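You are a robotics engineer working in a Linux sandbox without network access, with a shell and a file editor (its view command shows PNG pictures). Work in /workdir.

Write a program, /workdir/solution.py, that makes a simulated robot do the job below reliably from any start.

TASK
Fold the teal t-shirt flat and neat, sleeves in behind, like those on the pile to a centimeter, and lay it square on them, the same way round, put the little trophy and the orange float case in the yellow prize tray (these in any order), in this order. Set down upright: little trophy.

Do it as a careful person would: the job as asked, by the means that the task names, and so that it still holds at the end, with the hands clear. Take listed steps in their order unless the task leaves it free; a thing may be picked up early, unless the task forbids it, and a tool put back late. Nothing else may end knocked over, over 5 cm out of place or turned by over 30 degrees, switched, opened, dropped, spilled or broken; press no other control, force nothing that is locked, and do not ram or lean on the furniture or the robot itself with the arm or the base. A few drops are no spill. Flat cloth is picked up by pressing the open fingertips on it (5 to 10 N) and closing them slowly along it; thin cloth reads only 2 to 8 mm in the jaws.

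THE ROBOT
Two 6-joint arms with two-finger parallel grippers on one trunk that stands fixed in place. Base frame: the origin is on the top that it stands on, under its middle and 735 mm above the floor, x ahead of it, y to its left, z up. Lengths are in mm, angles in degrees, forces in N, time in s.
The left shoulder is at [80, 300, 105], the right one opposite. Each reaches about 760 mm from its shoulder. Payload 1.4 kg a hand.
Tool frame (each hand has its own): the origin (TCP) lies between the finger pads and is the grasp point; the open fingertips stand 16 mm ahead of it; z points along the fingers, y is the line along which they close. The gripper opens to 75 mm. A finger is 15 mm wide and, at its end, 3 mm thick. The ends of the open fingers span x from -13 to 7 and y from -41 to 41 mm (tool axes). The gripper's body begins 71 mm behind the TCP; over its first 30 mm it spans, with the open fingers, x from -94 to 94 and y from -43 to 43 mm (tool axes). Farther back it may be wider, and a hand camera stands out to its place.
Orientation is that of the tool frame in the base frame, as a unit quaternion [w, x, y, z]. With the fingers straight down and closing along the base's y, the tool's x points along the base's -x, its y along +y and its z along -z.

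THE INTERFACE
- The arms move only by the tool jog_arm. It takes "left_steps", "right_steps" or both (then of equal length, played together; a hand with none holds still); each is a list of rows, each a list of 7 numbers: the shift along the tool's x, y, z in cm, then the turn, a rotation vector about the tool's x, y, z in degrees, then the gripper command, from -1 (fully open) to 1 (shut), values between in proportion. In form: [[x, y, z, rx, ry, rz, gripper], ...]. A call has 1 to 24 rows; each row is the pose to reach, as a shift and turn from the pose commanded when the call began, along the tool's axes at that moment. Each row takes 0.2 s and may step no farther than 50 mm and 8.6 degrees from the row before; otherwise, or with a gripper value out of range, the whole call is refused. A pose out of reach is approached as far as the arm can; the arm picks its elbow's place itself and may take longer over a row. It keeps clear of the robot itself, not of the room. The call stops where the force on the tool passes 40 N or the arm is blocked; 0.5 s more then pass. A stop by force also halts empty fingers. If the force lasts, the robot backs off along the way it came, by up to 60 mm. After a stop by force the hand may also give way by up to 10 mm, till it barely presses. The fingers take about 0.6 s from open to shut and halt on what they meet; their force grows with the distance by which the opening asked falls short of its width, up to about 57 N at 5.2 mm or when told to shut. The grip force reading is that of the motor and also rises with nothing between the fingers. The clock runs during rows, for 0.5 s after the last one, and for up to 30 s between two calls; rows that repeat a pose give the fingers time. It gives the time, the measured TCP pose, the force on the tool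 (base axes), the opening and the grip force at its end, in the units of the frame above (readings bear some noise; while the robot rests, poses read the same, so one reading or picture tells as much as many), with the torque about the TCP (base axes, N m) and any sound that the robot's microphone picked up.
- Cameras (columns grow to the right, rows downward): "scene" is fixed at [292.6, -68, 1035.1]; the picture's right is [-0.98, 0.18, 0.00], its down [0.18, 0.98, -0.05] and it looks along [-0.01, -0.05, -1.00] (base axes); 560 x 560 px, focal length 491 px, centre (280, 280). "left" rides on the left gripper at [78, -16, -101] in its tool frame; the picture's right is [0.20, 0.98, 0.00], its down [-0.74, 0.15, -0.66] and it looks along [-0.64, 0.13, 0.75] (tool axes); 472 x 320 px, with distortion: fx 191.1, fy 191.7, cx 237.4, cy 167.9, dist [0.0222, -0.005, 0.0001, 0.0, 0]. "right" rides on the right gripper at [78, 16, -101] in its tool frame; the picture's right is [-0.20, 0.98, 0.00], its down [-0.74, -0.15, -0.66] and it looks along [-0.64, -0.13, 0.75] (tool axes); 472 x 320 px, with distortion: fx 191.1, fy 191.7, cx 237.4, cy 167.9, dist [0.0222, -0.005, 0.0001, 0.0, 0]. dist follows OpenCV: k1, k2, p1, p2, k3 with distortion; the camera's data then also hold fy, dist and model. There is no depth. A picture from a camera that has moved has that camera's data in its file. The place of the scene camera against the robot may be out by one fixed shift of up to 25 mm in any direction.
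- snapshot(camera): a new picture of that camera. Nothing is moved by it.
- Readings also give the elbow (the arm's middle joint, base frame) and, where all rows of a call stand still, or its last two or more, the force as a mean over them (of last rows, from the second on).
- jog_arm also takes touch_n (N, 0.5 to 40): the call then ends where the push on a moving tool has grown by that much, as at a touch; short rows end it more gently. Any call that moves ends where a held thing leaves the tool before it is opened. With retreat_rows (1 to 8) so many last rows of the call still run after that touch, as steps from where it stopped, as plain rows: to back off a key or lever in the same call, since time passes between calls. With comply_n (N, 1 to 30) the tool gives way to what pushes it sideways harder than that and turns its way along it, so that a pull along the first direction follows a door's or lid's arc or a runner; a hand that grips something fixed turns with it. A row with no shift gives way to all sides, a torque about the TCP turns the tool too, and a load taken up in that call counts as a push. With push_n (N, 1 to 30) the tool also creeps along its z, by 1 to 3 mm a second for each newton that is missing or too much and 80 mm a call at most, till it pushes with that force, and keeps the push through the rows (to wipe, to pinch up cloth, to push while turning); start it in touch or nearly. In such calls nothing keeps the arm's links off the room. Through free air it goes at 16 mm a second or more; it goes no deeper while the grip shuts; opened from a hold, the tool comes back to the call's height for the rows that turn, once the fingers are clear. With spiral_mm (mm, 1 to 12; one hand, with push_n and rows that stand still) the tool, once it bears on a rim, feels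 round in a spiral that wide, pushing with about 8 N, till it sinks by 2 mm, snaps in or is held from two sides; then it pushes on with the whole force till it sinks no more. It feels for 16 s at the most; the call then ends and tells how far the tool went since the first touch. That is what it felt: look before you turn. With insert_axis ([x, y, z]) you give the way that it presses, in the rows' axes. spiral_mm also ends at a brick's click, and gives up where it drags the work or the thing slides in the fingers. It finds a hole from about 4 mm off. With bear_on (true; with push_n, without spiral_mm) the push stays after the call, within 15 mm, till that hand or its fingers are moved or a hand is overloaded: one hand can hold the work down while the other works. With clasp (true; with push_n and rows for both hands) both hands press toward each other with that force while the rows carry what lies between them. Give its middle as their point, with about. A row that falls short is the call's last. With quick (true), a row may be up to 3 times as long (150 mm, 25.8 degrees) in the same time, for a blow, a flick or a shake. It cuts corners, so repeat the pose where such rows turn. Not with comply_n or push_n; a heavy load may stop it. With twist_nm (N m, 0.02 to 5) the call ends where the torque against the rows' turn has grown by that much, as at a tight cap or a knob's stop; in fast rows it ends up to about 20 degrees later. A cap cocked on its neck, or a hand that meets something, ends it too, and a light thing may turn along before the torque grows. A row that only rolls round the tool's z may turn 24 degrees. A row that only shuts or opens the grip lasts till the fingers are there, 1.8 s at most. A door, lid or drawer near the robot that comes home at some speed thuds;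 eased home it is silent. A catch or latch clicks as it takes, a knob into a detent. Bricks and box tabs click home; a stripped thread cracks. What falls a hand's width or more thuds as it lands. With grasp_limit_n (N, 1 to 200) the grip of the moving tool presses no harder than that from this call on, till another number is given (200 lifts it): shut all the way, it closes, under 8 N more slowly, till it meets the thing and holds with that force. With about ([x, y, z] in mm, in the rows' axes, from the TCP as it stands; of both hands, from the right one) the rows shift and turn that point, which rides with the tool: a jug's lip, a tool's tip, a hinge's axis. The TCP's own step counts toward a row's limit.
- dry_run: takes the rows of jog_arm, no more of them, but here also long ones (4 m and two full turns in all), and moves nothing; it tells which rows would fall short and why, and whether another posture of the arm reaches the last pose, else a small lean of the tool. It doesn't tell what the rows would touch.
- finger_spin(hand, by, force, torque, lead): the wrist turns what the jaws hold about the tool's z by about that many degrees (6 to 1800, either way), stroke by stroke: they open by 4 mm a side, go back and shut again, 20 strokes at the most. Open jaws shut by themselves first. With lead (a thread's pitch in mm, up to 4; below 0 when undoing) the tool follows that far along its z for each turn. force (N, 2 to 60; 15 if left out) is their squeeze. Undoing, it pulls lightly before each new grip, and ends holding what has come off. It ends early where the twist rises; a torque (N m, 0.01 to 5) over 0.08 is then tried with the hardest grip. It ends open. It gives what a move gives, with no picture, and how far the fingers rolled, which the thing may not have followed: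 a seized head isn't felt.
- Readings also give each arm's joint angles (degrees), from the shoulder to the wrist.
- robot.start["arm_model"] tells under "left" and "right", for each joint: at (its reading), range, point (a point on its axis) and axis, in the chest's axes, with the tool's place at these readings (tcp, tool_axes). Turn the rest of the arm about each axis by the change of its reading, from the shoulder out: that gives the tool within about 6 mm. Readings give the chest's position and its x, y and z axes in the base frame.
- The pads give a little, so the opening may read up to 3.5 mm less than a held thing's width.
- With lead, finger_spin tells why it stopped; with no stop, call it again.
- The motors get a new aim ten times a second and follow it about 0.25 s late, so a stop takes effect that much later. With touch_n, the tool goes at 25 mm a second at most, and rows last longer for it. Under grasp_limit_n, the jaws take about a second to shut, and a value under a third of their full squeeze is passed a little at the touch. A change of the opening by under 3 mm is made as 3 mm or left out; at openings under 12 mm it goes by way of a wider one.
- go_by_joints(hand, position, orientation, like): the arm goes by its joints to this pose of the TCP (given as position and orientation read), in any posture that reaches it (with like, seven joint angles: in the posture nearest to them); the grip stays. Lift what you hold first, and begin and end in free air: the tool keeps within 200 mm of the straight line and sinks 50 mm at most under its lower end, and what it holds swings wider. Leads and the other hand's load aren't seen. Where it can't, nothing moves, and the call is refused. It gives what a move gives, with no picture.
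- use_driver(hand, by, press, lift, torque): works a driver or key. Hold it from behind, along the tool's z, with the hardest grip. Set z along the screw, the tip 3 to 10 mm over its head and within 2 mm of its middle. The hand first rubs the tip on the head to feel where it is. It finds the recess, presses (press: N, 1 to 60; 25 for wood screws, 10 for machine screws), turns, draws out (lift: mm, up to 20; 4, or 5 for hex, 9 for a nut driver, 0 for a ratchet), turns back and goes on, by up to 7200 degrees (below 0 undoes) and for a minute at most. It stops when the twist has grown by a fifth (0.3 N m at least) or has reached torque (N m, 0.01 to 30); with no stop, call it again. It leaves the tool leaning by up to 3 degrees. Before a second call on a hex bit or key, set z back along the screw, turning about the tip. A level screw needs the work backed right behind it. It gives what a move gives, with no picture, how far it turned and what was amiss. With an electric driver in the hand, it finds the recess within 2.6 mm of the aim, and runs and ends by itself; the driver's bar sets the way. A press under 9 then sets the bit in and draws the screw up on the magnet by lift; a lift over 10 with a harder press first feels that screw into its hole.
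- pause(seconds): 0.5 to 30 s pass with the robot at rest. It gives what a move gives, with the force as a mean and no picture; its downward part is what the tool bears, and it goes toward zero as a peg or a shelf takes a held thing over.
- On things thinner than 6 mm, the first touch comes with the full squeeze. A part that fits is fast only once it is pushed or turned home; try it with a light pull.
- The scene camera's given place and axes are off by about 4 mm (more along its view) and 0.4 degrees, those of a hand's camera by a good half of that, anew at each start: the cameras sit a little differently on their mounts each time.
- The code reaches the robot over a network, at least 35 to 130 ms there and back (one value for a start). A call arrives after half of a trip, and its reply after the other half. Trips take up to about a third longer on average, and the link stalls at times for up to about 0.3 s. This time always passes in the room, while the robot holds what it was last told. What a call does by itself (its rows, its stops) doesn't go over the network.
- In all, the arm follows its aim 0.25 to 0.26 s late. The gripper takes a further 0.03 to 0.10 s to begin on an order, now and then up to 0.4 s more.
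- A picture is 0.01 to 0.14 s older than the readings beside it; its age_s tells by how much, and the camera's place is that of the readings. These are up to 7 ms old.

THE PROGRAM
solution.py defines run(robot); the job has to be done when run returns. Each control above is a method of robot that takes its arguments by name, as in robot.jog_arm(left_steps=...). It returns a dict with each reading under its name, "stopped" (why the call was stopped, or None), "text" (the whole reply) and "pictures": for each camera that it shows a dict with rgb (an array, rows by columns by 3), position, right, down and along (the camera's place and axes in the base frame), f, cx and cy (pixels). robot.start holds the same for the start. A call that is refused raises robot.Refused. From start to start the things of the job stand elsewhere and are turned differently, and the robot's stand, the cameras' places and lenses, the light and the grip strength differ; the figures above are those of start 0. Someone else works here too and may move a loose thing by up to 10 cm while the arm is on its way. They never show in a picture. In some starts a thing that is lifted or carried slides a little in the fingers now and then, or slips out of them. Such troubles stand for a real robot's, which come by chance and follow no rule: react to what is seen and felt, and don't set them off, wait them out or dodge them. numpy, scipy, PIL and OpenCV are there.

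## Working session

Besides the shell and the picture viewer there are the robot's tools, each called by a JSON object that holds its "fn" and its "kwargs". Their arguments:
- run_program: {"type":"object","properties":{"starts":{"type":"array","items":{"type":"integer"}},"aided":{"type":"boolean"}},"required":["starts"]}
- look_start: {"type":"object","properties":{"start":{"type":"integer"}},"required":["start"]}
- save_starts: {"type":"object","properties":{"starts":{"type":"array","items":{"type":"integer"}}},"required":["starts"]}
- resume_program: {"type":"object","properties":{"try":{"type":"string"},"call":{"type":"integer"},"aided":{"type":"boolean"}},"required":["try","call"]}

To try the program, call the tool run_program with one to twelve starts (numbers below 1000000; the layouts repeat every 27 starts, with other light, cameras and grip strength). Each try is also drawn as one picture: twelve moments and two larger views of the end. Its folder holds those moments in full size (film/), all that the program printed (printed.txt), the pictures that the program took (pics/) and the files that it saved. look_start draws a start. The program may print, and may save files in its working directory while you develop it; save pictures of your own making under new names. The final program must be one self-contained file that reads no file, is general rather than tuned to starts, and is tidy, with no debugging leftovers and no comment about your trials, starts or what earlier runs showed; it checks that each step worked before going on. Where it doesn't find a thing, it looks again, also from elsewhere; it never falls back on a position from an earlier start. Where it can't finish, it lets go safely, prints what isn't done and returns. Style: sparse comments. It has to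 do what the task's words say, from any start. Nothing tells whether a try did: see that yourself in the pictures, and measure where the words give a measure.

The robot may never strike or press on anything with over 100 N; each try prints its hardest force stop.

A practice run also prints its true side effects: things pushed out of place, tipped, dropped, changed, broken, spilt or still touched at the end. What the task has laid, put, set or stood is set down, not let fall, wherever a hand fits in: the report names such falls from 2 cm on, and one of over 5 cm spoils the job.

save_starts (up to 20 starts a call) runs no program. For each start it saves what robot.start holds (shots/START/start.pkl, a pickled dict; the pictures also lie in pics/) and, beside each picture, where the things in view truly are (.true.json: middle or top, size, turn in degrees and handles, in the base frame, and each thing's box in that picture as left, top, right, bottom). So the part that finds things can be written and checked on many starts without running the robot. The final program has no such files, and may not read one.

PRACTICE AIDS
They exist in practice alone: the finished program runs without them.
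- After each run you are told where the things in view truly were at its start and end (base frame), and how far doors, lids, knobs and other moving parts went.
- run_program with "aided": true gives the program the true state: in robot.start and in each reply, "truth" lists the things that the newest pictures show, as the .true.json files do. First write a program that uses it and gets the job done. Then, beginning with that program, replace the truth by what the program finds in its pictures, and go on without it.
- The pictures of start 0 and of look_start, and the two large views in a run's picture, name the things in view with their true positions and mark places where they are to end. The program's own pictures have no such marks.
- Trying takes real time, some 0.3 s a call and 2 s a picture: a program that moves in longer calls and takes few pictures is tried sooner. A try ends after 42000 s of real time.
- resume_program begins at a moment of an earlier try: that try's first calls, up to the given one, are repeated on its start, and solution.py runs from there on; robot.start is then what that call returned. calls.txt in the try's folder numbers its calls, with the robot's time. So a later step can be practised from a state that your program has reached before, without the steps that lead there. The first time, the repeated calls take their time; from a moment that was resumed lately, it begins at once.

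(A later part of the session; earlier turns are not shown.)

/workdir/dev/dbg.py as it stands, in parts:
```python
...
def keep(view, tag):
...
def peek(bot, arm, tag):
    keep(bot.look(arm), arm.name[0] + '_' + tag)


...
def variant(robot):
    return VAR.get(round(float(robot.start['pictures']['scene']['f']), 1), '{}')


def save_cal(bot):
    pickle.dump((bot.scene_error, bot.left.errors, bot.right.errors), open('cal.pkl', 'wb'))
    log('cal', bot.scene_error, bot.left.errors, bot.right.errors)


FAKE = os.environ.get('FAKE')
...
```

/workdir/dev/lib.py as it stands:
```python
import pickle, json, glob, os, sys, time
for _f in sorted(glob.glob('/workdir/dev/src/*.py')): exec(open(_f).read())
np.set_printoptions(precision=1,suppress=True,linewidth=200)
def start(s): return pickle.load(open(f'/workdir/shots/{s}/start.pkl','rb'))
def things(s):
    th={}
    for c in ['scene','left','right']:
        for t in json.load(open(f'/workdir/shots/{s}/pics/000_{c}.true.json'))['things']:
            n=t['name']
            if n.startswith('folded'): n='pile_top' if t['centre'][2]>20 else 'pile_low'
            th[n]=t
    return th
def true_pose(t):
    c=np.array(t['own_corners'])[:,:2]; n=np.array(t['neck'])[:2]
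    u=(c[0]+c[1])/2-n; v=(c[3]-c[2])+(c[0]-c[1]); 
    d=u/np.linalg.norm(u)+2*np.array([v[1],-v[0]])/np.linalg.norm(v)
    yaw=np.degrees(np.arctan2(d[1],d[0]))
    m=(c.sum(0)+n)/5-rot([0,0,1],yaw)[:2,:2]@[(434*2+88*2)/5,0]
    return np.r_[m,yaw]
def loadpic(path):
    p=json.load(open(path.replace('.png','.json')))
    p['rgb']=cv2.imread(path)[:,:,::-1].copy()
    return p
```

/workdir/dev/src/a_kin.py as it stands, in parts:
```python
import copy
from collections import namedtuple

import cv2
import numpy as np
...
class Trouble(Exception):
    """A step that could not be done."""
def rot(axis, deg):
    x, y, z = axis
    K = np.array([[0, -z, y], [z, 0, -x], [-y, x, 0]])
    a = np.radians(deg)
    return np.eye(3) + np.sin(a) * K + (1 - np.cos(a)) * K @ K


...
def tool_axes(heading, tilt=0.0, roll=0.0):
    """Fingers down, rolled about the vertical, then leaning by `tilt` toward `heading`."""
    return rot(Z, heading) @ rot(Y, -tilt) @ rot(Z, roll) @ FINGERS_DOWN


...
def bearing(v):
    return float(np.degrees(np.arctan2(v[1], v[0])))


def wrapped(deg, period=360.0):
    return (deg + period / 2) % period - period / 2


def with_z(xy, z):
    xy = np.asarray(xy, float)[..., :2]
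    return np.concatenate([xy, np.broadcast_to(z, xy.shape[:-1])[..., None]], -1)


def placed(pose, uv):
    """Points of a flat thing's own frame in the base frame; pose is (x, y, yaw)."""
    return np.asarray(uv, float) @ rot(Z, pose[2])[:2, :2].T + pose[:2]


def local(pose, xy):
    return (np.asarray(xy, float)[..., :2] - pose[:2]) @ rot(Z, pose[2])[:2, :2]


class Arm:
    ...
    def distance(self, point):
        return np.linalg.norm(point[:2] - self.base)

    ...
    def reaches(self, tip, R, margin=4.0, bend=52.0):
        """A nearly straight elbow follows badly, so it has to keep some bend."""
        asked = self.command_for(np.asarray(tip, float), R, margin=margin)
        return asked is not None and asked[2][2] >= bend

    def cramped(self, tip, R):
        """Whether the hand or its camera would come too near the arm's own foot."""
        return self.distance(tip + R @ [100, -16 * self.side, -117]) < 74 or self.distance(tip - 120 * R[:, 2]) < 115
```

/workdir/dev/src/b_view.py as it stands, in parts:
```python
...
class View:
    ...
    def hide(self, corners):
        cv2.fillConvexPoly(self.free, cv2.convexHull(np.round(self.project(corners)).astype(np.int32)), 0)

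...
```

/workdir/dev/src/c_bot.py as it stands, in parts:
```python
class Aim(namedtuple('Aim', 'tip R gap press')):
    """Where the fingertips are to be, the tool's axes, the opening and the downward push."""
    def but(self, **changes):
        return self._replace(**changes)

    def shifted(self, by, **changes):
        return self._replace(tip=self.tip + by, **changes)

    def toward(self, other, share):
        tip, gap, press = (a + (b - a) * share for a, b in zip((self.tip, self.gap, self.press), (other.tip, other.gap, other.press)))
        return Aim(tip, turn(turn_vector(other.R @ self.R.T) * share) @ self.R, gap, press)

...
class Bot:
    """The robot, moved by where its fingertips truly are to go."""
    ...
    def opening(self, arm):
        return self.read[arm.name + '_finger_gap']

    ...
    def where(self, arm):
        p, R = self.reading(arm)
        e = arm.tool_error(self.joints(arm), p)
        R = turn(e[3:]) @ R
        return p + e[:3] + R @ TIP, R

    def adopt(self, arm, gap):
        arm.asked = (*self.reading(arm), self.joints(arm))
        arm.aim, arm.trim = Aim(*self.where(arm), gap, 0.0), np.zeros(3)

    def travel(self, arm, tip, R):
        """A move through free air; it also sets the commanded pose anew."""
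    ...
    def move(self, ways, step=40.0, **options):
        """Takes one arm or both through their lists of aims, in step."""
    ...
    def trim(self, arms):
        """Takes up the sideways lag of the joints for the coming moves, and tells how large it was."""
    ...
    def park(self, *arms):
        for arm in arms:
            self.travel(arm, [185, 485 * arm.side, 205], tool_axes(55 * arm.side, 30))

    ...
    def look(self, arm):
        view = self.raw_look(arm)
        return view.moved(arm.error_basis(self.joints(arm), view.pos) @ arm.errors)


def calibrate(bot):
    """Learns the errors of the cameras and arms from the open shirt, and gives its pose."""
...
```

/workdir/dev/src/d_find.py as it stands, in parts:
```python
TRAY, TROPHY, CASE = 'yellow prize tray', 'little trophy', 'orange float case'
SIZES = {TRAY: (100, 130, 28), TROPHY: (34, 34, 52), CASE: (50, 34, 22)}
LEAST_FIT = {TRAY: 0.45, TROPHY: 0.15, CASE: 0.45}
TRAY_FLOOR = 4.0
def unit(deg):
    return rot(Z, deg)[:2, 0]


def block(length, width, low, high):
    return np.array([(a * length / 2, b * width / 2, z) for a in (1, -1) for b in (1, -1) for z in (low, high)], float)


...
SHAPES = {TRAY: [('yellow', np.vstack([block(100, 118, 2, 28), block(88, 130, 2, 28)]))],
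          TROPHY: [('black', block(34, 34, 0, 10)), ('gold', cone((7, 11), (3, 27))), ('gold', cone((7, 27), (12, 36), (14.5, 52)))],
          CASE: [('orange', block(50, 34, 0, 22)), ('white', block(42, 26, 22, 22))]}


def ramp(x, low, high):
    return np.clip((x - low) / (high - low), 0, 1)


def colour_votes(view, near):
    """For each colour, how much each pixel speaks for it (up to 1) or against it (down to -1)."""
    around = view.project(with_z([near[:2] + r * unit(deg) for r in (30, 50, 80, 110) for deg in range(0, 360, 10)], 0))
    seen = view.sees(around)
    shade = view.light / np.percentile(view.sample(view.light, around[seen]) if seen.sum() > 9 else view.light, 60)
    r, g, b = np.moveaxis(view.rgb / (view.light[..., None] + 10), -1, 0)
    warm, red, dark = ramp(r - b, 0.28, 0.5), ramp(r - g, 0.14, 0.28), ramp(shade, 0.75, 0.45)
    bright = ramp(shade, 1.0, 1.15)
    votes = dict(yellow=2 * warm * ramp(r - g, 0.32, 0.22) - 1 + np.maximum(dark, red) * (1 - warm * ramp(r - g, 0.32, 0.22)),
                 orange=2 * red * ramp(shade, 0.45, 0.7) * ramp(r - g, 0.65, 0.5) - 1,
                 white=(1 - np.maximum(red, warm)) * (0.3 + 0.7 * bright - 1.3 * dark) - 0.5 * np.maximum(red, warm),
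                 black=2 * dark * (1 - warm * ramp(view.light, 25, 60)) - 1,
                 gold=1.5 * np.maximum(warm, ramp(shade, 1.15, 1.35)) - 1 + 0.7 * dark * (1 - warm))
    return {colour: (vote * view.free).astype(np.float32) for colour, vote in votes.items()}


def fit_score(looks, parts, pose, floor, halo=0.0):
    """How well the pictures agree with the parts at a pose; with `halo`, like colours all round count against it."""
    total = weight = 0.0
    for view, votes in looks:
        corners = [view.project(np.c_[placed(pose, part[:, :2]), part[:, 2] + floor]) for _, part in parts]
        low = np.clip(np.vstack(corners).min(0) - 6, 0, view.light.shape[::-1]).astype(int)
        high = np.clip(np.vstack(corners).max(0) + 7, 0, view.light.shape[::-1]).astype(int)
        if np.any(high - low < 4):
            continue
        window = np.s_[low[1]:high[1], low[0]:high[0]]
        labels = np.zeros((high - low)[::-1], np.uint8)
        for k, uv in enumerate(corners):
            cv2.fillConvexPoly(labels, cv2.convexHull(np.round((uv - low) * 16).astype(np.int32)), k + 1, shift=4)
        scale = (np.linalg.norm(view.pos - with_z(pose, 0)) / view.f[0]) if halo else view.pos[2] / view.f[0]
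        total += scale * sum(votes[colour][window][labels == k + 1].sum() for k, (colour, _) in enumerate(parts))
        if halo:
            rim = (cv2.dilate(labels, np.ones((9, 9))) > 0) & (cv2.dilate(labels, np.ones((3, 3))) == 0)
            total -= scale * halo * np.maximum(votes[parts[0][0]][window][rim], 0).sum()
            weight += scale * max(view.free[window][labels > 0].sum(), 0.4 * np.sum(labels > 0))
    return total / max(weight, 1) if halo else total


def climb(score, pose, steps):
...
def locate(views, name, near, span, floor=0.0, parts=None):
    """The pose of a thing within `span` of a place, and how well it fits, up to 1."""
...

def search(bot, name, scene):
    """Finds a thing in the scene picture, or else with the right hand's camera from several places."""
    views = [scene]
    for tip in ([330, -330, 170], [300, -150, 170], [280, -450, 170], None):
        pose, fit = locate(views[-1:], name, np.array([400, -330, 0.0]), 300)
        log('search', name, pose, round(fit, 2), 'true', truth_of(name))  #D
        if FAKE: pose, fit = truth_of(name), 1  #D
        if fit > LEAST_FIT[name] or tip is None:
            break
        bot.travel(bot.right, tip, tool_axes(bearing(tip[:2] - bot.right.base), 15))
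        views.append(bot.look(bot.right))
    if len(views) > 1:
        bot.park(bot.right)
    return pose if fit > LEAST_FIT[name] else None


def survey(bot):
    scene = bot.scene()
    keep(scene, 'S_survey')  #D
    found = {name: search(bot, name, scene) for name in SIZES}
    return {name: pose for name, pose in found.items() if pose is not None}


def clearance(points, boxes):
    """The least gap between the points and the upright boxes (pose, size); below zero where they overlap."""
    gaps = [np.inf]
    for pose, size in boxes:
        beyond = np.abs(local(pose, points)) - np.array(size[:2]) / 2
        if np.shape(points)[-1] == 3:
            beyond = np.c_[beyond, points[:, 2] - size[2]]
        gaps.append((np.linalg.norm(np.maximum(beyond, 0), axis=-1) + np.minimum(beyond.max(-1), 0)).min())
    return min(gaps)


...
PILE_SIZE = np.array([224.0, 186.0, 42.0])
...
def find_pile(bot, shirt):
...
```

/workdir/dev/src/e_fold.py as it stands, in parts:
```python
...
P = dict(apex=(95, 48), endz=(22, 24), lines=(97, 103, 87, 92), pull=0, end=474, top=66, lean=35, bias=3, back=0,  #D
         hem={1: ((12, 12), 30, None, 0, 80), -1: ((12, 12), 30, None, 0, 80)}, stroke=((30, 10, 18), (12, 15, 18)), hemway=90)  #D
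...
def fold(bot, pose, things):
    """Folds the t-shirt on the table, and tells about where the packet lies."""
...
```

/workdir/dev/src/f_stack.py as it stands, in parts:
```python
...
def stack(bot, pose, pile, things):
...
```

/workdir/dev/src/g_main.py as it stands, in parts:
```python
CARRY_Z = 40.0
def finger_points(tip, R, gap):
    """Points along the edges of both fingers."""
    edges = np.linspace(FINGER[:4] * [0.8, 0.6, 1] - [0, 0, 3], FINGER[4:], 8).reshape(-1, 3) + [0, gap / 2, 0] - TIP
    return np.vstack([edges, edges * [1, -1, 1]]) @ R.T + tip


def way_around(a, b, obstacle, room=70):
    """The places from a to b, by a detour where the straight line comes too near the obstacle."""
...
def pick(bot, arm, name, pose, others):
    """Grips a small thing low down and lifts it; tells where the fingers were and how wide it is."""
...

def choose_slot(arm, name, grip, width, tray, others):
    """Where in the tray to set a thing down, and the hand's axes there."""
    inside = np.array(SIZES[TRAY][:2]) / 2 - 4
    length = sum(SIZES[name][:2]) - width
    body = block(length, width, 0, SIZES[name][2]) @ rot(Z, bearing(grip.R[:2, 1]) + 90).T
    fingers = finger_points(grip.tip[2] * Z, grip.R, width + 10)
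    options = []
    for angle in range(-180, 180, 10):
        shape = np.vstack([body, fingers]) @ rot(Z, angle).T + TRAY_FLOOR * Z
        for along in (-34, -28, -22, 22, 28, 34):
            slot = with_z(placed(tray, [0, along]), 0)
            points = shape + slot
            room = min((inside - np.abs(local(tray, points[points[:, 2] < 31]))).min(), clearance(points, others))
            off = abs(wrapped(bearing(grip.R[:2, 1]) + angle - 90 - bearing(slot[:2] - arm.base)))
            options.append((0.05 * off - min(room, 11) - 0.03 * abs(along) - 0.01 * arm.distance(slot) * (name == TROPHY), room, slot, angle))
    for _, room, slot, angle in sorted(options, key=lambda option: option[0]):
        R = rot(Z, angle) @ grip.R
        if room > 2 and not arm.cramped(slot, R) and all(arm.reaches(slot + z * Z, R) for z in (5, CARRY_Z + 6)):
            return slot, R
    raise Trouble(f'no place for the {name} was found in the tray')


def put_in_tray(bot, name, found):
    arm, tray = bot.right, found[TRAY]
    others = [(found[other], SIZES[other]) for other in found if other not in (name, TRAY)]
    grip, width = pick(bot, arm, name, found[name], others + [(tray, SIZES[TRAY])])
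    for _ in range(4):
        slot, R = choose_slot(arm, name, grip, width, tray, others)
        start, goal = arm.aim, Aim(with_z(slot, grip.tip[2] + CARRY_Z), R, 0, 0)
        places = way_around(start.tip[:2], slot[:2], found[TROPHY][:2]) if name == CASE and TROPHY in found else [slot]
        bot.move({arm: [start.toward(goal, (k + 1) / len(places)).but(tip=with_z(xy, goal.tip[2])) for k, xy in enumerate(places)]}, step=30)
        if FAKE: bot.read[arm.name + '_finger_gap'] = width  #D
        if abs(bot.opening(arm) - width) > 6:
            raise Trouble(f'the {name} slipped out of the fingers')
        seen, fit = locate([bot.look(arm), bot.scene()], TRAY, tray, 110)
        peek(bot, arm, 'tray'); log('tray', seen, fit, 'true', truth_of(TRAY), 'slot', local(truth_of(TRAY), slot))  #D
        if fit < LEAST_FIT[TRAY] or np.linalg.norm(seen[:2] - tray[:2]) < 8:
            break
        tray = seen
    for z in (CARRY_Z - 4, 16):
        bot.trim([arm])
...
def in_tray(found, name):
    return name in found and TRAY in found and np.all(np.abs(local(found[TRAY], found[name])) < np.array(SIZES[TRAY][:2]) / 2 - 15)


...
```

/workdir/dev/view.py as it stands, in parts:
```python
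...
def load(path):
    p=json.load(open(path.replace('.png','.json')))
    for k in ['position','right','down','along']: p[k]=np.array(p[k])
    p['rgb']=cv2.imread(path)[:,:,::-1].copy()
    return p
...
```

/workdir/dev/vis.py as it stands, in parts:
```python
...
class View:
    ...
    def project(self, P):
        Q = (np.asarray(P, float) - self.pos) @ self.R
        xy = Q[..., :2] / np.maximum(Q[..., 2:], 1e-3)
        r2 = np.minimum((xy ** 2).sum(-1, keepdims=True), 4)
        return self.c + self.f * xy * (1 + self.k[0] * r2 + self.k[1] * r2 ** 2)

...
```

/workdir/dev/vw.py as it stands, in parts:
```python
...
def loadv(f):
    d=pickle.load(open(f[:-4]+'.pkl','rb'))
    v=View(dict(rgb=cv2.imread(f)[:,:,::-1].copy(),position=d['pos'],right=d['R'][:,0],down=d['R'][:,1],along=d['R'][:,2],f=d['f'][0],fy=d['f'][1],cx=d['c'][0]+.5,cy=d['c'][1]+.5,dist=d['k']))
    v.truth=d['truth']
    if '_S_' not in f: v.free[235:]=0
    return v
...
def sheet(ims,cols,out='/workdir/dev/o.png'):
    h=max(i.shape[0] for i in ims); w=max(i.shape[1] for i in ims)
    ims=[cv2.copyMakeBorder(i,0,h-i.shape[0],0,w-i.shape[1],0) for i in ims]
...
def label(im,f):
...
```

```bash
cd /workdir; cat > /tmp/h.py <<'E'
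import sys; sys.argv=sys.argv[:1]
exec(open('/workdir/dev/vw.py').read())
ims=[]
for f in sorted(glob.glob('/workdir/runs/025*/v/*r_set.png')):
    v=loadv(f); d=pickle.load(open(f[:-4]+'.pkl','rb')); v.free=d['free'].astype(np.float32); a={t['name']:t for t in d['all'].values()}
    tr=np.r_[a[TRAY]['centre'][:2],a[TRAY]['yaw']]
    out=[f.split('/')[-3][4:],'tray %.2f'%locate([v],TRAY,tr,60)[1]]
    for name in (TROPHY,CASE):
        p,fit=locate([v],name,tr,50,4)
        t=a[name]; ins=np.all(np.abs(local(tr,t['centre']))<[45,60])
        out+=[name[-6:],'IN ' if ins else 'out','%.2f'%fit,np.round(local(tr,p)),'err',round(np.linalg.norm(p[:2]-t['centre'][:2])),'tilt',t.get('tilt')]
    print(*out); ims.append(label(cv2.imread(f)[:200,100:380].copy(),f))
sheet(ims,7)
E
python3 /tmp/h.py
```

```text
start0 tray 0.74 trophy out -1.00 [0. 0.] err 266 tilt 0 t case IN  0.88 [ -1. -21.] err 2 tilt 0
start0 tray 0.69 trophy IN  0.48 [-5. 27.] err 4 tilt 0 t case IN  0.25 [  7. -33.] err 13 tilt 0
start12 tray 0.86 trophy IN  0.34 [ -2. -24.] err 1 tilt 0 t case out -0.05 [-64.  38.] err 259 tilt 0
start12 tray 0.61 trophy IN  0.32 [ 9. 11.] err 4 tilt 0 t case IN  0.46 [ -9. -25.] err 4 tilt 0
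start15 tray 0.77 trophy out 0.40 [32. 40.] err 322 tilt 0 t case IN  0.87 [  1. -21.] err 3 tilt 0
start15 tray 0.61 trophy IN  0.32 [ 1. 33.] err 1 tilt 0 t case IN  0.85 [  1. -21.] err 2 tilt 0
start16 tray 0.83 trophy IN  0.32 [-3. 23.] err 4 tilt 0 t case out -0.30 [-50.  -1.] err 292 tilt 0
start16 tray 0.63 trophy IN  0.33 [26. 36.] err 30 tilt 0 t case IN  0.77 [ -2. -27.] err 3 tilt 0
start2 tray 0.76 trophy out 0.44 [ 8. 43.] err 199 tilt 0 t case IN  0.87 [ -2. -21.] err 3 tilt 0
start2 tray 0.61 trophy IN  0.32 [-3. 34.] err 4 tilt 0 t case IN  0.71 [ -4. -22.] err 4 tilt 0
start20 tray 0.88 trophy IN  0.30 [ -0. -30.] err 2 tilt 0 t case out 0.03 [59. 24.] err 218 tilt 0
start22 tray 0.88 trophy IN  0.27 [ -3. -20.] err 4 tilt 0 t case out -0.15 [ -6. -79.] err 146 tilt 0
start25 tray 0.87 trophy IN  0.31 [ -1. -30.] err 5 tilt 0 t case out -0.04 [59. 24.] err 304 tilt 0
start25 tray 0.50 trophy IN  0.28 [ -1. -30.] err 5 tilt 0 t case IN  0.82 [ 1. 19.] err 5 tilt 0
start26 tray 0.89 trophy IN  0.34 [ -2. -20.] err 3 tilt 0 t case out -0.10 [ -1. -76.] err 266 tilt 0
start6 tray 0.73 trophy out 0.29 [15. 44.] err 249 tilt 0 t case IN  0.75 [ -0. -24.] err 2 tilt 0
start6 tray 0.68 trophy IN  0.29 [ 1. 28.] err 1 tilt 0 t case IN  0.48 [  3. -37.] err 13 tilt 0
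start7 tray 0.87 trophy IN  0.33 [ -1. -26.] err 2 tilt 0 t case out -0.07 [-70.  11.] err 170 tilt 0
start9 tray 0.88 trophy IN  0.28 [ -1. -27.] err 1 tilt 0 t case out 0.05 [-24. -75.] err 217 tilt 0
```

View /workdir/dev/o.png

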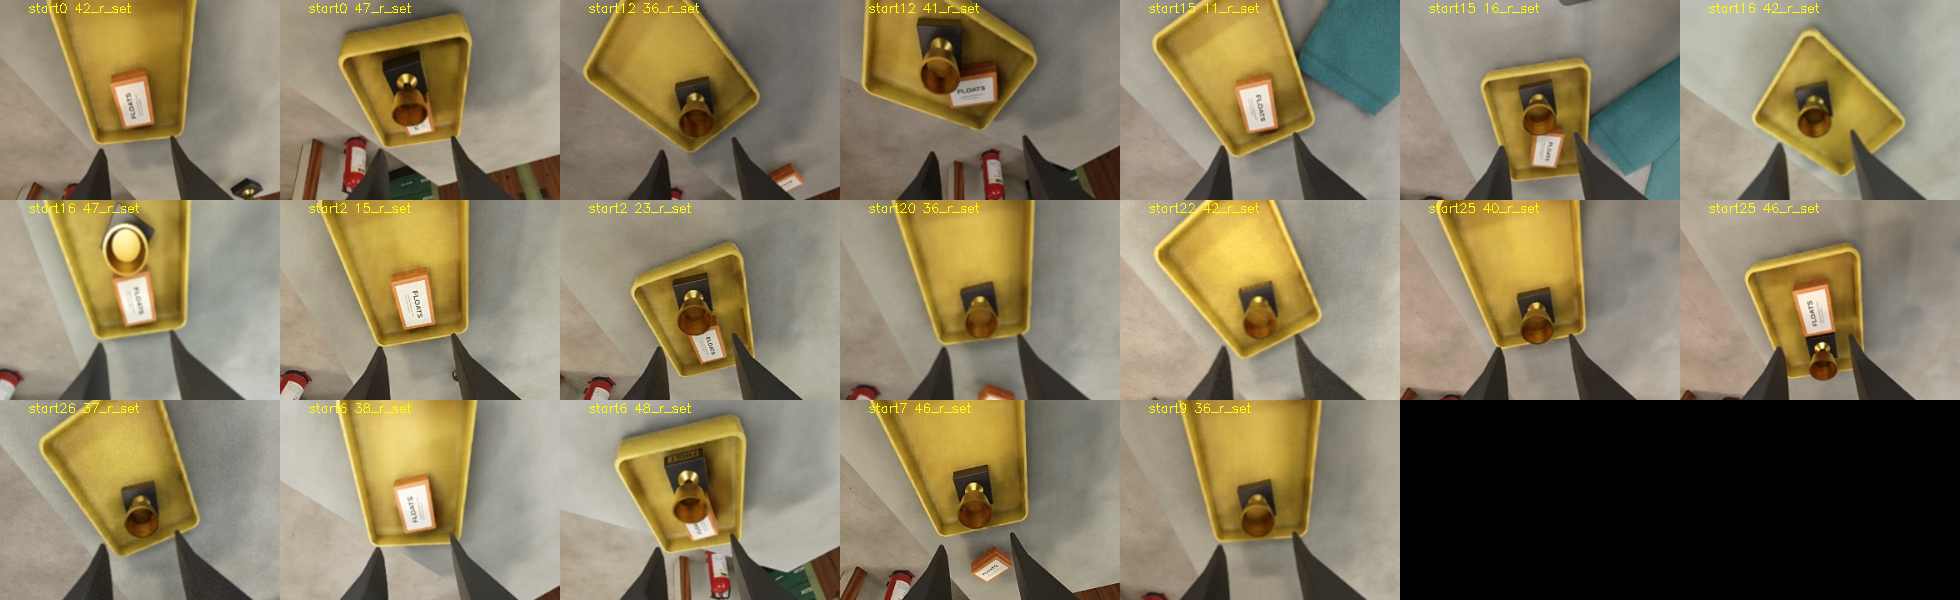

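```bash
cd /workdir; python3 - <<'E'
import re
s=open('dev/src/d_find.py').read()
s=s.replace("""                 gold=1.5 * np.maximum(warm, ramp(shade, 1.15, 1.35)) - 1 + 0.7 * dark * (1 - warm))""",
"""                 gold=1.5 * np.maximum(warm, ramp(shade, 1.15, 1.35)) - 1 + 0.7 * dark * (1 - warm), any=0.0)""")
s=s.replace("""CASE: [('orange', block(50, 34, 0, 22)), ('white', block(42, 26, 22, 22))]}
""","""CASE: [('orange', block(50, 34, 0, 22)), ('white', block(42, 26, 22, 22))]}
# Against the yellow tray only the trophy's black base tells.
IN_TRAY = {TROPHY: [(colour.replace('gold', 'any'), part) for colour, part in SHAPES[TROPHY]], CASE: SHAPES[CASE]}
""")
s=s.replace("""def survey(bot):""",'''def in_tray(views, tray):
    """The poses of the things that stand in the tray."""
    found = {}
    for name, parts in IN_TRAY.items():
        pose, fit = locate(views, name, tray, 50, TRAY_FLOOR, parts)
        log('in tray', name, local(tray, pose), round(fit, 2), 'true', local(tray, truth_of(name)))  #D
        if fit > LEAST_FIT[name] and np.all(np.abs(local(tray, pose)) < np.array(SIZES[TRAY][:2]) / 2 - 14):
            found[name] = pose
            for view in views:
                for _, part in parts:
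                    view.hide(np.c_[placed(pose, part[:, :2]), part[:, 2] + TRAY_FLOOR])
    return found


def survey(bot):''')
open('dev/src/d_find.py','w').write(s)
E
cat > /tmp/h.py <<'E'
import sys; sys.argv=sys.argv[:1]
exec(open('/workdir/dev/vw.py').read())
def ld(f):
    v=loadv(f); d=pickle.load(open(f[:-4]+'.pkl','rb')); v.free=d['free'].astype(np.float32); return v,{t['name']:t for t in d['all'].values()}
for f in sorted(glob.glob('/workdir/runs/025*/v/*r_set.png')):
    v,a=ld(f); g=[x for x in sorted(glob.glob(os.path.dirname(f)+'/*S_survey.png')) if x>f][0]
    tr=np.r_[a[TRAY]['centre'][:2],a[TRAY]['yaw']]
    truth_of=lambda n:np.array(a[n]['centre'])
    out=[f.split('/')[-3][4:]]
    def log(_,name,p,fit,__,t): out.extend([name[-5:],'IN ' if np.all(np.abs(t)<[45,60]) else 'out',fit,'err',round(np.linalg.norm(p-t)),'|'])
    in_tray([v,ld(g)[0]],tr); in_tray([ld(g)[0]],tr); print(*out)
E
python3 /tmp/h.py
```

```text
Traceback (most recent call last):
  File "/tmp/h.py", line 11, in <module>
    in_tray([v,ld(g)[0]],tr); in_tray([ld(g)[0]],tr); print(*out)
    ~~~~~~~^^^^^^^^^^^^^^^^^
  File "<string>", line 145, in in_tray
ValueError: The truth value of an array with more than one element is ambiguous. Use a.any() or a.all()
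```

```bash
cd /workdir; python3 - <<'E'
s=open('dev/src/d_find.py').read()
a=s.index('def search(bot'); b=s.index('def in_tray(')
s=s[:a]+'''def search(bot, name, scene, tray=None):
    """Finds a thing outside the tray in the scene picture, or else with the right hand's camera from several places."""
    view = scene
    for tip in ([330, -330, 170], [300, -150, 170], [280, -450, 170], [400, -420, 130], None):
        for arm in bot.arms:
            view.hide(block(140, 190, 0, 110) + [60, 270 * arm.side, 0])
        if tray is not None:
            view.hide(np.c_[placed(tray, block(90, 120, 0, 0)[:, :2]), [TRAY_FLOOR, 28] * 4])
        pose, fit = locate([view], name, np.array([400, -330, 0.0]), 300)
        log('search', name, pose, round(fit, 2), 'true', truth_of(name))  #D
        if FAKE: pose, fit = truth_of(name), 1  #D
        if fit > LEAST_FIT[name] or tip is None:
            break
        bot.travel(bot.right, tip, tool_axes(bearing(tip[:2] - bot.right.base), 15))
        view = bot.look(bot.right)
    if view is not scene:
        bot.park(bot.right)
    return pose if fit > LEAST_FIT[name] else None


'''+s[b:]
a=s.index('def survey(bot'); b=s.index('def clearance(')
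s=s[:a]+'''def look_into_tray(bot, tray):
    arm = bot.right
    heading = bearing(tray[:2] - arm.base)
    tip = with_z(arm.base + max(arm.distance(tray) + 10, 200) * unit(heading), 100)
    bot.travel(arm, tip, tool_axes(heading))
    bot.move({arm: [arm.aim.but(gap=72)] * 2})
    view = bot.look(arm)
    keep(view, 'r_into')  #D
    bot.park(arm)
    seen, fit = locate([view], TRAY, tray, 40)
    return in_tray([view, bot.scene()], seen if fit > LEAST_FIT[TRAY] else tray)


def survey(bot, tray_filled=False):
    """The poses of the tray and its two things, and the names of those that stand in it."""
    scene = bot.scene()
    keep(scene, 'S_survey')  #D
    tray = search(bot, TRAY, scene)
    inside = look_into_tray(bot, tray) if tray_filled and tray is not None else {}
    found = {name: inside[name] if name in inside else search(bot, name, scene, tray) for name in (TROPHY, CASE)}
    return {name: pose for name, pose in {TRAY: tray, **found}.items() if pose is not None}, set(inside)


'''+s[b:]
open('dev/src/d_find.py','w').write(s)

s=open('dev/src/g_main.py').read()
a=s.index('def choose_slot(')
s=s[:a]+'''def choose_slot(arm, name, grip, width, tray, others):
    """Where in the tray to set a thing down, and the hand's axes there; None if this grip allows no place."""
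    inside = np.array(SIZES[TRAY][:2]) / 2 - 4
    length = sum(SIZES[name][:2]) - width
    body = block(length, width, 0, SIZES[name][2]) @ rot(Z, bearing(grip.R[:2, 1]) + 90).T
    fingers = finger_points(grip.tip[2] * Z, grip.R, width + 10)
    options = []
    for angle in range(-180, 180, 10):
        shape = np.vstack([body, fingers]) @ rot(Z, angle).T + TRAY_FLOOR * Z
        for along in (-34, -28, -22, 22, 28, 34):
            slot = with_z(placed(tray, [0, along]), 0)
            points = shape + slot
            room = min((inside - np.abs(local(tray, points[points[:, 2] < 31]))).min(), clearance(points, others))
            off = abs(wrapped(bearing(grip.R[:2, 1]) + angle - 90 - bearing(slot[:2] - arm.base)))
            if room > 2 and off < 125:
                options.append((0.05 * off - min(room, 11) - 0.03 * abs(along) - 0.01 * arm.distance(slot) * (name == TROPHY), slot, angle))
    for _, slot, angle in sorted(options, key=lambda option: option[0])[:40]:
        R = rot(Z, angle) @ grip.R
        if not arm.cramped(slot, R) and all(arm.reaches(slot + z * Z, R) for z in (5, CARRY_Z + 6)):
            return slot, R
    return None


def nearer_place(arm, grip, others):
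    """A free place on the table from which a thing can be gripped upright, and the hand's axes there."""
    places = [np.array([x, y, 0.0]) for x in range(340, 481, 20) for y in range(-380, -100, 20)]
    for place in sorted(places, key=lambda p: 3 * max(0, 90 - clearance(p[None, :2], others)) + abs(arm.distance(p) - 400)):
        R = rot(Z, bearing(place[:2] - arm.base) - bearing(grip.tip[:2] - arm.base)) @ grip.R
        if all(arm.reaches(place + z * Z, R) for z in (2, CARRY_Z + 6)):
            return place, R
    return with_z(grip.tip, 0), grip.R


def carry(bot, arm, goal, avoid):
    """Takes the held thing level to the goal, and is done turning before the hand comes near its own foot."""
    start = arm.aim
    corners = [start.tip[:2]] + ([goal.tip[:2]] if avoid is None else way_around(start.tip[:2], goal.tip[:2], avoid[:2]))
    line = np.vstack([np.linspace(a, b, int(np.linalg.norm(b - a) / 30) + 2)[1:] for a, b in zip(corners, corners[1:])])
    turned = next((k for k, xy in enumerate(line, 1) if k > 1 and arm.distance(xy) < 260), len(line))
    bot.move({arm: [start.toward(goal, min(1, k / turned)).but(tip=with_z(xy, goal.tip[2])) for k, xy in enumerate(line, 1)]}, step=32)


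def set_down(bot, arm, goal, level, width):
    """Lowers the held thing till it stands, with the fingertips at about that level, and leaves it."""
    def at(z, press=0):
        return goal.but(tip=with_z(goal.tip, z), press=press)

    for z in (goal.tip[2] - 4, level + 12):
        bot.trim([arm])
        bot.move({arm: [at(z)]})
    bot.move({arm: [at(level + 3), at(level - 1, 2)]}, step=6)
    rest = at(bot.where(arm)[0][2] + 1)
    log('set', bot.where(arm)[0] - at(level).tip, bot.opening(arm))  #D
    bot.move({arm: [rest, rest.but(gap=width + 8), rest.but(gap=width + 8)]})
    bot.move({arm: [rest.shifted(z * Z, gap=width + wider) for z, wider in ((6, 10), (14, 16), (40, 16), (85, 16))]}, step=25)
    peek(bot, arm, 'set')  #D
    bot.park(arm)


def put_in_tray(bot, name, found):
    arm, tray = bot.right, found[TRAY]
    others = {other: (found[other], SIZES[other]) for other in found if other not in (name, TRAY)}
    avoid = found.get(TROPHY) if name == CASE else None
    grip, width = pick(bot, arm, name, found[name], [*others.values(), (tray, SIZES[TRAY])])
    for _ in range(4):
        slot = choose_slot(arm, name, grip, width, tray, others.values())
        place, R = slot or nearer_place(arm, grip, [*others.values(), (tray, SIZES[TRAY])])
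        goal = Aim(with_z(place, grip.tip[2] + CARRY_Z), R, 0, 0)
        carry(bot, arm, goal, avoid)
        if FAKE: bot.read[arm.name + '_finger_gap'] = width  #D
        if abs(bot.opening(arm) - width) > 6:
            raise Trouble(f'the {name} slipped out of the fingers')
        if slot is None:
            break
        seen, fit = locate([bot.look(arm), bot.scene()], TRAY, tray, 110)
        peek(bot, arm, 'tray'); log('tray', seen, fit, 'true', truth_of(TRAY), 'slot', local(truth_of(TRAY), place))  #D
        if fit < LEAST_FIT[TRAY] or np.linalg.norm(seen[:2] - tray[:2]) < 8:
            break
        seen[2] = tray[2] + wrapped(seen[2] - tray[2], 180)
        for other, (pose, size) in others.items():
            if clearance(pose[None, :2], [(tray, SIZES[TRAY])]) < 0:
                others[other] = np.r_[placed(seen, local(tray, pose)), pose[2] + seen[2] - tray[2]], size
        tray = seen
    set_down(bot, arm, goal, grip.tip[2] + TRAY_FLOOR * (slot is not None), width)


def fill_tray(bot):
    for attempt in range(8):
        found, inside = survey(bot, attempt > 0)
        if FAKE: inside = [TROPHY, CASE][:attempt]  #D
        left = [name for name in (TROPHY, CASE) if name not in inside]
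        ready = [name for name in left if name in found and TRAY in found]
        if attempt == 7 or not ready:
            break
        try:
            put_in_tray(bot, min(ready, key=lambda name: bot.right.distance(found[name])), found)
        except Trouble as trouble:
            log('trouble', trouble)  #D
            withdraw(bot, 60)
    if left:
        raise Trouble('not seen standing in the tray: ' + ', '.join(left))


def withdraw(bot, gap):
    """Sets down what the hands hold, opens them and takes them away."""
    for arm in bot.arms:
        bot.adopt(arm, arm.aim.gap)
        if arm.aim.gap == 0 and bot.opening(arm) > 0.8:
            with suppress(Trouble, bot.robot.Refused):
                bot.move({arm: [arm.aim.but(tip=with_z(arm.aim.tip, min(arm.aim.tip[2], 5)))]}, touch_n=5)
    for arm in bot.arms:
        for _ in range(2):
            with suppress(Trouble, bot.robot.Refused):
                bot.adopt(arm, arm.aim.gap)
                if arm.aim.tip[2] < 190:
                    wide = max(min(gap, bot.opening(arm) + 25), bot.opening(arm))
                    bot.move({arm: [arm.aim.shifted(z * Z, gap=wide) for z in (1, 2, 3, max(10, 95 - arm.aim.tip[2]))]})
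                bot.park(arm)
                break


def do_shirt(bot):
    pose = calibrate(bot)
    save_cal(bot)  #D
    pile = find_pile(bot, pose)
    pole = [(np.array([0, 0, deg]), (92, 38, 999)) for deg in range(0, 180, 45)]
    things = [(at, SIZES[name]) for name, at in survey(bot)[0].items()] + pole + [(pile, PILE_SIZE + [6, 16, 0])]
    stack(bot, fold(bot, pose, things), pile, things)


def run(robot):
    P.update(**eval(variant(robot)))  #D
    bot = Bot(robot)
    for job, step in (('the t-shirt', do_shirt), ('the prize tray', fill_tray)):
        try:
            step(bot)
        except (Trouble, robot.Refused, ArithmeticError, LookupError, ValueError, cv2.error) as trouble:
            log('FAILED', __import__('traceback').format_exc())  #D
            print(f'Not done, {job}: {trouble}')
            withdraw(bot, 30)
'''
open('dev/src/g_main.py','w').write(s)
s=open('dev/src/a_kin.py').read()
s=s.replace("from collections import namedtuple\n","from collections import namedtuple\nfrom contextlib import suppress\n")
open('dev/src/a_kin.py','w').write(s)
E
python3 /tmp/h.py
```

```text
start0 rophy out -0.28 err 161 |  case IN  0.79 err 2 | rophy out -0.24 err 244 |  case IN  0.65 err 2 |
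start0 rophy IN  0.1 err 4 |  case IN  0.34 err 1 | rophy IN  -0.29 err 50 |  case IN  0.7 err 1 |
start12 rophy IN  0.07 err 4 |  case out -0.1 err 258 | rophy IN  0.05 err 1 |  case out -0.12 err 291 |
start12 rophy IN  0.07 err 5 |  case IN  0.45 err 4 | rophy IN  -0.02 err 2 |  case IN  0.62 err 3 |
start15 rophy out 0.11 err 279 |  case IN  0.81 err 2 | rophy out 0.06 err 297 |  case IN  0.71 err 1 |
start15 rophy IN  0.09 err 2 |  case IN  0.8 err 2 | rophy IN  0.19 err 2 |  case IN  0.76 err 1 |
start16 rophy IN  0.03 err 3 |  case out -0.33 err 310 | rophy IN  0.02 err 2 |  case out -0.1 err 277 |
start16 rophy IN  -0.14 err 22 |  case IN  0.72 err 2 | rophy IN  0.02 err 2 |  case IN  0.79 err 0 |
start2 rophy out -0.29 err 113 |  case IN  0.79 err 3 | rophy out -0.26 err 144 |  case IN  0.75 err 3 |
start2 rophy IN  0.02 err 4 |  case IN  0.72 err 3 | rophy IN  -0.07 err 1 |  case IN  0.79 err 3 |
start20 rophy IN  0.07 err 3 |  case out -0.05 err 238 | rophy IN  0.21 err 2 |  case out 0.03 err 228 |
start22 rophy IN  -0.04 err 5 |  case out -0.15 err 148 | rophy IN  -0.11 err 4 |  case out -0.02 err 254 |
start25 rophy IN  0.08 err 2 |  case out -0.18 err 254 | rophy IN  0.19 err 2 |  case out -0.21 err 370 |
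start25 rophy IN  0.09 err 3 |  case IN  0.73 err 5 | rophy IN  0.24 err 0 |  case IN  0.8 err 2 |
start26 rophy IN  0.03 err 3 |  case out -0.15 err 321 | rophy IN  -0.02 err 1 |  case out 0.03 err 324 |
start6 rophy out -0.22 err 185 |  case IN  0.7 err 2 | rophy out -0.32 err 220 |  case IN  0.81 err 1 |
start6 rophy IN  -0.03 err 2 |  case IN  0.49 err 1 | rophy IN  -0.36 err 37 |  case IN  0.81 err 1 |
start7 rophy IN  0.01 err 5 |  case out -0.07 err 177 | rophy IN  -0.19 err 5 |  case out -0.06 err 191 |
start9 rophy IN  -0.0 err 3 |  case out -0.06 err 215 | rophy IN  -0.01 err 4 |  case out -0.14 err 209 |
```

```bash
cd /workdir; cat > /tmp/h2.py <<'E'
import sys; sys.argv=sys.argv[:1]
exec(open('/workdir/dev/vw.py').read())
def ld(f):
    v=loadv(f); d=pickle.load(open(f[:-4]+'.pkl','rb')); v.free=d['free'].astype(np.float32); return v,{t['name']:t for t in d['all'].values()}
ims=[]
for f in sorted(glob.glob('/workdir/runs/025*/v/*r_set.png')):
    v,a=ld(f); g=[x for x in sorted(glob.glob(os.path.dirname(f)+'/*S_survey.png')) if x>f][0]
    tr=np.r_[a[TRAY]['centre'][:2],a[TRAY]['yaw']]; t=a[TROPHY]; tp=np.r_[t['centre'][:2],t['yaw']]
    if np.linalg.norm(tp[:2]-tr[:2])>60: continue
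    row=[]
    for w,r in((v,36),(ld(g)[0],16)):
        c=np.round(w.project(with_z(tp,20))).astype(int); win=np.s_[max(0,c[1]-r):c[1]+r,c[0]-r:c[0]+r]
        rgb=w.rgb[win]; vo=colour_votes(w,tr)
        R,G,B=np.moveaxis(rgb/(w.light[win][...,None]+10),-1,0)
        row+=[cv2.resize(x,(96,96),interpolation=0) for x in(rgb[:,:,::-1],np.dstack([((vo['black'][win]+1)*127).astype(np.uint8)]*3),np.dstack([((R-B).clip(0,1)*255).astype(np.uint8)]*3))]
    ims.append(np.hstack(row))
sheet(ims,3)
E
python3 /tmp/h2.py
```

```text
(no output)
```

View /workdir/dev/o.png

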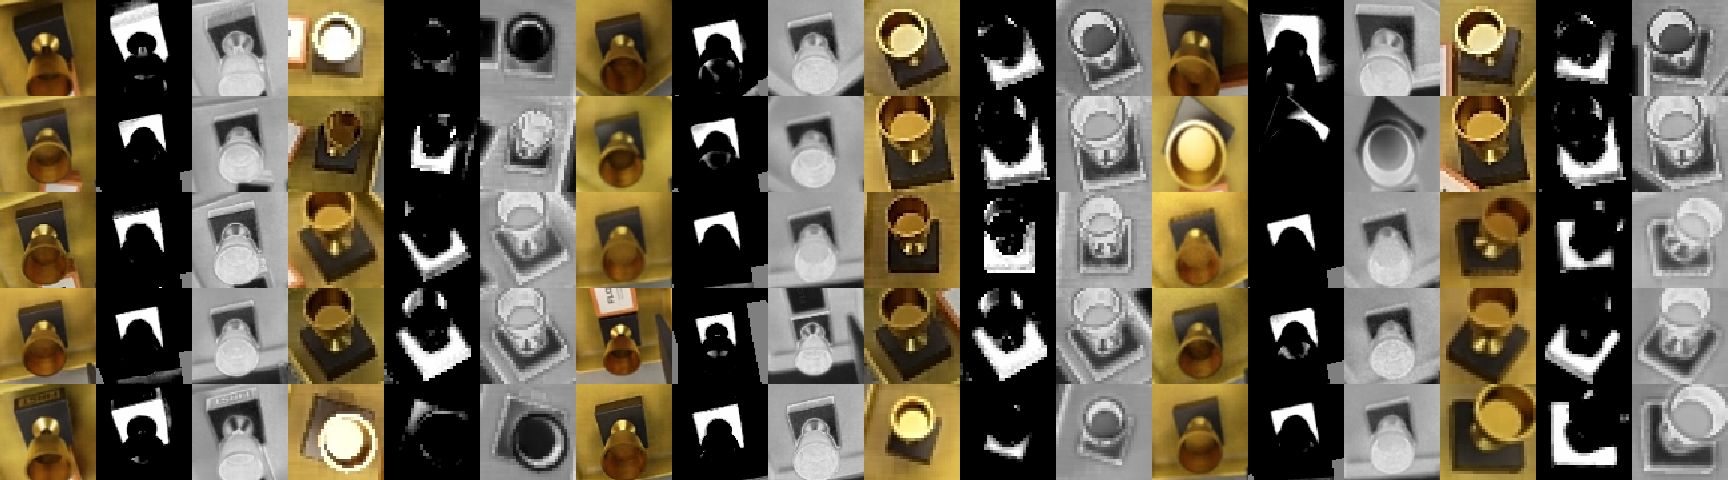

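```bash
cd /workdir; python3 - <<'E'
s=open('dev/src/d_find.py').read()
s=s.replace("""+ 0.7 * dark * (1 - warm), any=0.0)""","""+ 0.7 * dark * (1 - warm),
                 grey=2 * ramp(r - b, 0.48, 0.32) * ramp(shade, 1.15, 0.9) - 1, any=0.0)""")
a=s.index('# Against the yellow tray'); b=s.index('def ramp')
s=s[:a]+'''# In the tray the trophy mirrors the yellow, all but the top of its base.
IN_TRAY = {TROPHY: [('grey', block(34, 34, 10, 10))] + [('any', part) for _, part in SHAPES[TROPHY][1:]], CASE: SHAPES[CASE]}


'''+s[b:]
s=s.replace("""            weight += scale * max(view.free[window][labels > 0].sum(), 0.4 * np.sum(labels > 0))""",
"""            telling = np.isin(labels, [k + 1 for k, (colour, _) in enumerate(parts) if colour != 'any'])
            weight += scale * max(view.free[window][telling].sum(), 0.4 * telling.sum())""")
open('dev/src/d_find.py','w').write(s)
E
python3 /tmp/h.py
```

```text
start0 rophy out 0.57 err 349 |  case IN  0.79 err 2 | rophy out 0.11 err 345 |  case IN  0.65 err 2 |
start0 rophy IN  0.35 err 76 |  case IN  0.34 err 1 | rophy IN  0.36 err 73 |  case IN  0.7 err 1 |
start12 rophy IN  0.32 err 76 |  case out -0.1 err 258 | rophy IN  0.09 err 3 |  case out -0.12 err 291 |
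start12 rophy IN  0.39 err 89 |  case IN  0.45 err 4 | rophy IN  0.22 err 4 |  case IN  0.63 err 3 |
start15 rophy out 0.03 err 274 |  case IN  0.81 err 2 | rophy out 0.46 err 330 |  case IN  0.71 err 1 |
start15 rophy IN  0.23 err 3 |  case IN  0.8 err 2 | rophy IN  0.4 err 76 |  case IN  0.77 err 1 |
start16 rophy IN  0.25 err 77 |  case out -0.33 err 310 | rophy IN  0.0 err 1 |  case out -0.1 err 277 |
start16 rophy IN  0.26 err 73 |  case IN  0.72 err 2 | rophy IN  0.19 err 67 |  case IN  0.79 err 0 |
start2 rophy out 0.29 err 170 |  case IN  0.79 err 3 | rophy out -1.0 err 160 |  case IN  0.75 err 3 |
start2 rophy IN  0.36 err 76 |  case IN  0.72 err 3 | rophy IN  0.12 err 67 |  case IN  0.79 err 3 |
start20 rophy IN  -0.02 err 3 |  case out -0.05 err 238 | rophy IN  -0.25 err 1 |  case out 0.03 err 228 |
start22 rophy IN  0.25 err 77 |  case out -0.15 err 148 | rophy IN  0.15 err 77 |  case out -0.02 err 254 |
start25 rophy IN  0.36 err 119 |  case out -0.18 err 254 | rophy IN  0.06 err 62 |  case out -0.21 err 370 |
start25 rophy IN  0.05 err 118 |  case IN  0.73 err 5 | rophy IN  0.28 err 60 |  case IN  0.79 err 1 |
start26 rophy IN  0.34 err 81 |  case out -0.15 err 321 | rophy IN  -0.1 err 1 |  case out 0.03 err 324 |
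start6 rophy out 0.52 err 334 |  case IN  0.7 err 2 | rophy out 0.19 err 329 |  case IN  0.81 err 1 |
start6 rophy IN  0.38 err 45 |  case IN  0.49 err 1 | rophy IN  0.33 err 73 |  case IN  0.81 err 1 |
start7 rophy IN  0.29 err 101 |  case out -0.07 err 177 | rophy IN  0.09 err 113 |  case out -0.06 err 191 |
start9 rophy IN  0.5 err 98 |  case out -0.06 err 215 | rophy IN  0.12 err 124 |  case out -0.14 err 209 |
```

```bash
cd /workdir; cat > /tmp/h.py <<'E'
import sys; sys.argv=sys.argv[:1]
exec(open('/workdir/dev/vw.py').read())
def ld(f):
    v=loadv(f); d=pickle.load(open(f[:-4]+'.pkl','rb')); v.free=d['free'].astype(np.float32); return v,{t['name']:t for t in d['all'].values()}
for f in sorted(glob.glob('/workdir/runs/025*/v/*r_set.png')):
    v,a=ld(f)
    tr=np.r_[a[TRAY]['centre'][:2],a[TRAY]['yaw']]; t=a[TROPHY]; tp=np.r_[t['centre'][:2],t['yaw']]
    ins=np.linalg.norm(tp[:2]-tr[:2])<60
    looks=[(v,colour_votes(v,tr))]; out=[]
    for h,sz in((10,34),(10,30),(13,30)):
        parts=[('grey', block(sz, sz, h, h))] + IN_TRAY[TROPHY][1:]
        for p in ([tp] if ins else [np.r_[placed(tr,[0,s*28]),0] for s in(1,-1)]):
            fit,q=climb(lambda p:fit_score(looks,parts,p,4,0.01),p,[2,1]); out+=[round(float(fit),2),np.round(q-p)]
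    print(f.split('/')[-3][4:],'IN ' if ins else 'out',*out)
E
python3 /tmp/h.py
```

```text
start0 out -1.0 [0. 0. 0.] -0.84 [  6.   8. -20.] -1.0 [0. 0. 0.] -0.81 [  8.   6. -16.] -1.0 [0. 0. 0.] -0.83 [  2.   8. -12.]
start0 IN  0.2 [ 0. -4.  0.] 0.46 [-2. -2.  0.] 0.57 [-3. -1.  2.]
start12 IN  0.23 [ 0. -1.  2.] 0.53 [-2.  0.  2.] 0.65 [-3.  0.  2.]
start12 IN  0.31 [-1. -3.  0.] 0.59 [-2. -1.  0.] 0.68 [-3.  0.  0.]
start15 out -1.0 [0. 0. 0.] -0.71 [  6. -10.   4.] -1.0 [0. 0. 0.] -0.65 [ 0. -9. -2.] -1.0 [0. 0. 0.] -0.65 [ 4. -9.  4.]
start15 IN  0.3 [-2.  0.  0.] 0.69 [-4. -1.  2.] 0.78 [-4. -1.  0.]
start16 IN  0.3 [-2. -3. -4.] 0.6 [-3. -2. -4.] 0.71 [-3. -1. -2.]
start16 IN  0.35 [-2. -2.  4.] 0.69 [-2. -2. -2.] 0.77 [-3. -3. -2.]
start2 out -1.0 [0. 0. 0.] -0.8 [ 2. 14.  0.] -1.0 [0. 0. 0.] -0.77 [ 0. 12.  0.] -1.0 [0. 0. 0.] -0.77 [-1. 12. -2.]
start2 IN  0.23 [-1. -2. -2.] 0.56 [-4. -2.  0.] 0.65 [-4. -2. -2.]
start20 IN  0.16 [ 0. -2.  0.] 0.51 [-2. -2.  2.] 0.62 [-3. -2.  0.]
start22 IN  0.15 [-2. -4. -4.] 0.51 [-2. -3. -2.] 0.57 [-3. -3. -6.]
start25 IN  0.18 [-2. -4.  0.] 0.53 [-4. -3.  2.] 0.63 [-5. -3. -2.]
start25 IN  0.01 [-2. -2. -4.] 0.29 [-3. -2.  0.] 0.41 [-5. -2.  0.]
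start26 IN  0.34 [ 0. -2. -2.] 0.66 [-2. -1. -2.] 0.73 [-3. -1.  0.]
start6 out -1.0 [0. 0. 0.] -0.82 [14. -6.  8.] -1.0 [0. 0. 0.] -0.8 [14. -4. -8.] -1.0 [0. 0. 0.] -0.78 [12.  0. 28.]
start6 IN  0.41 [ 0. -1.  0.] 0.59 [-1.  0.  2.] 0.69 [-2.  2.  0.]
start7 IN  0.25 [ 1. -2.  2.] 0.57 [-1. -1.  2.] 0.67 [-2. -1.  2.]
start9 IN  0.11 [ 0. -1. -4.] 0.47 [-3.  0. -2.] 0.53 [-4.  0. -4.]
```

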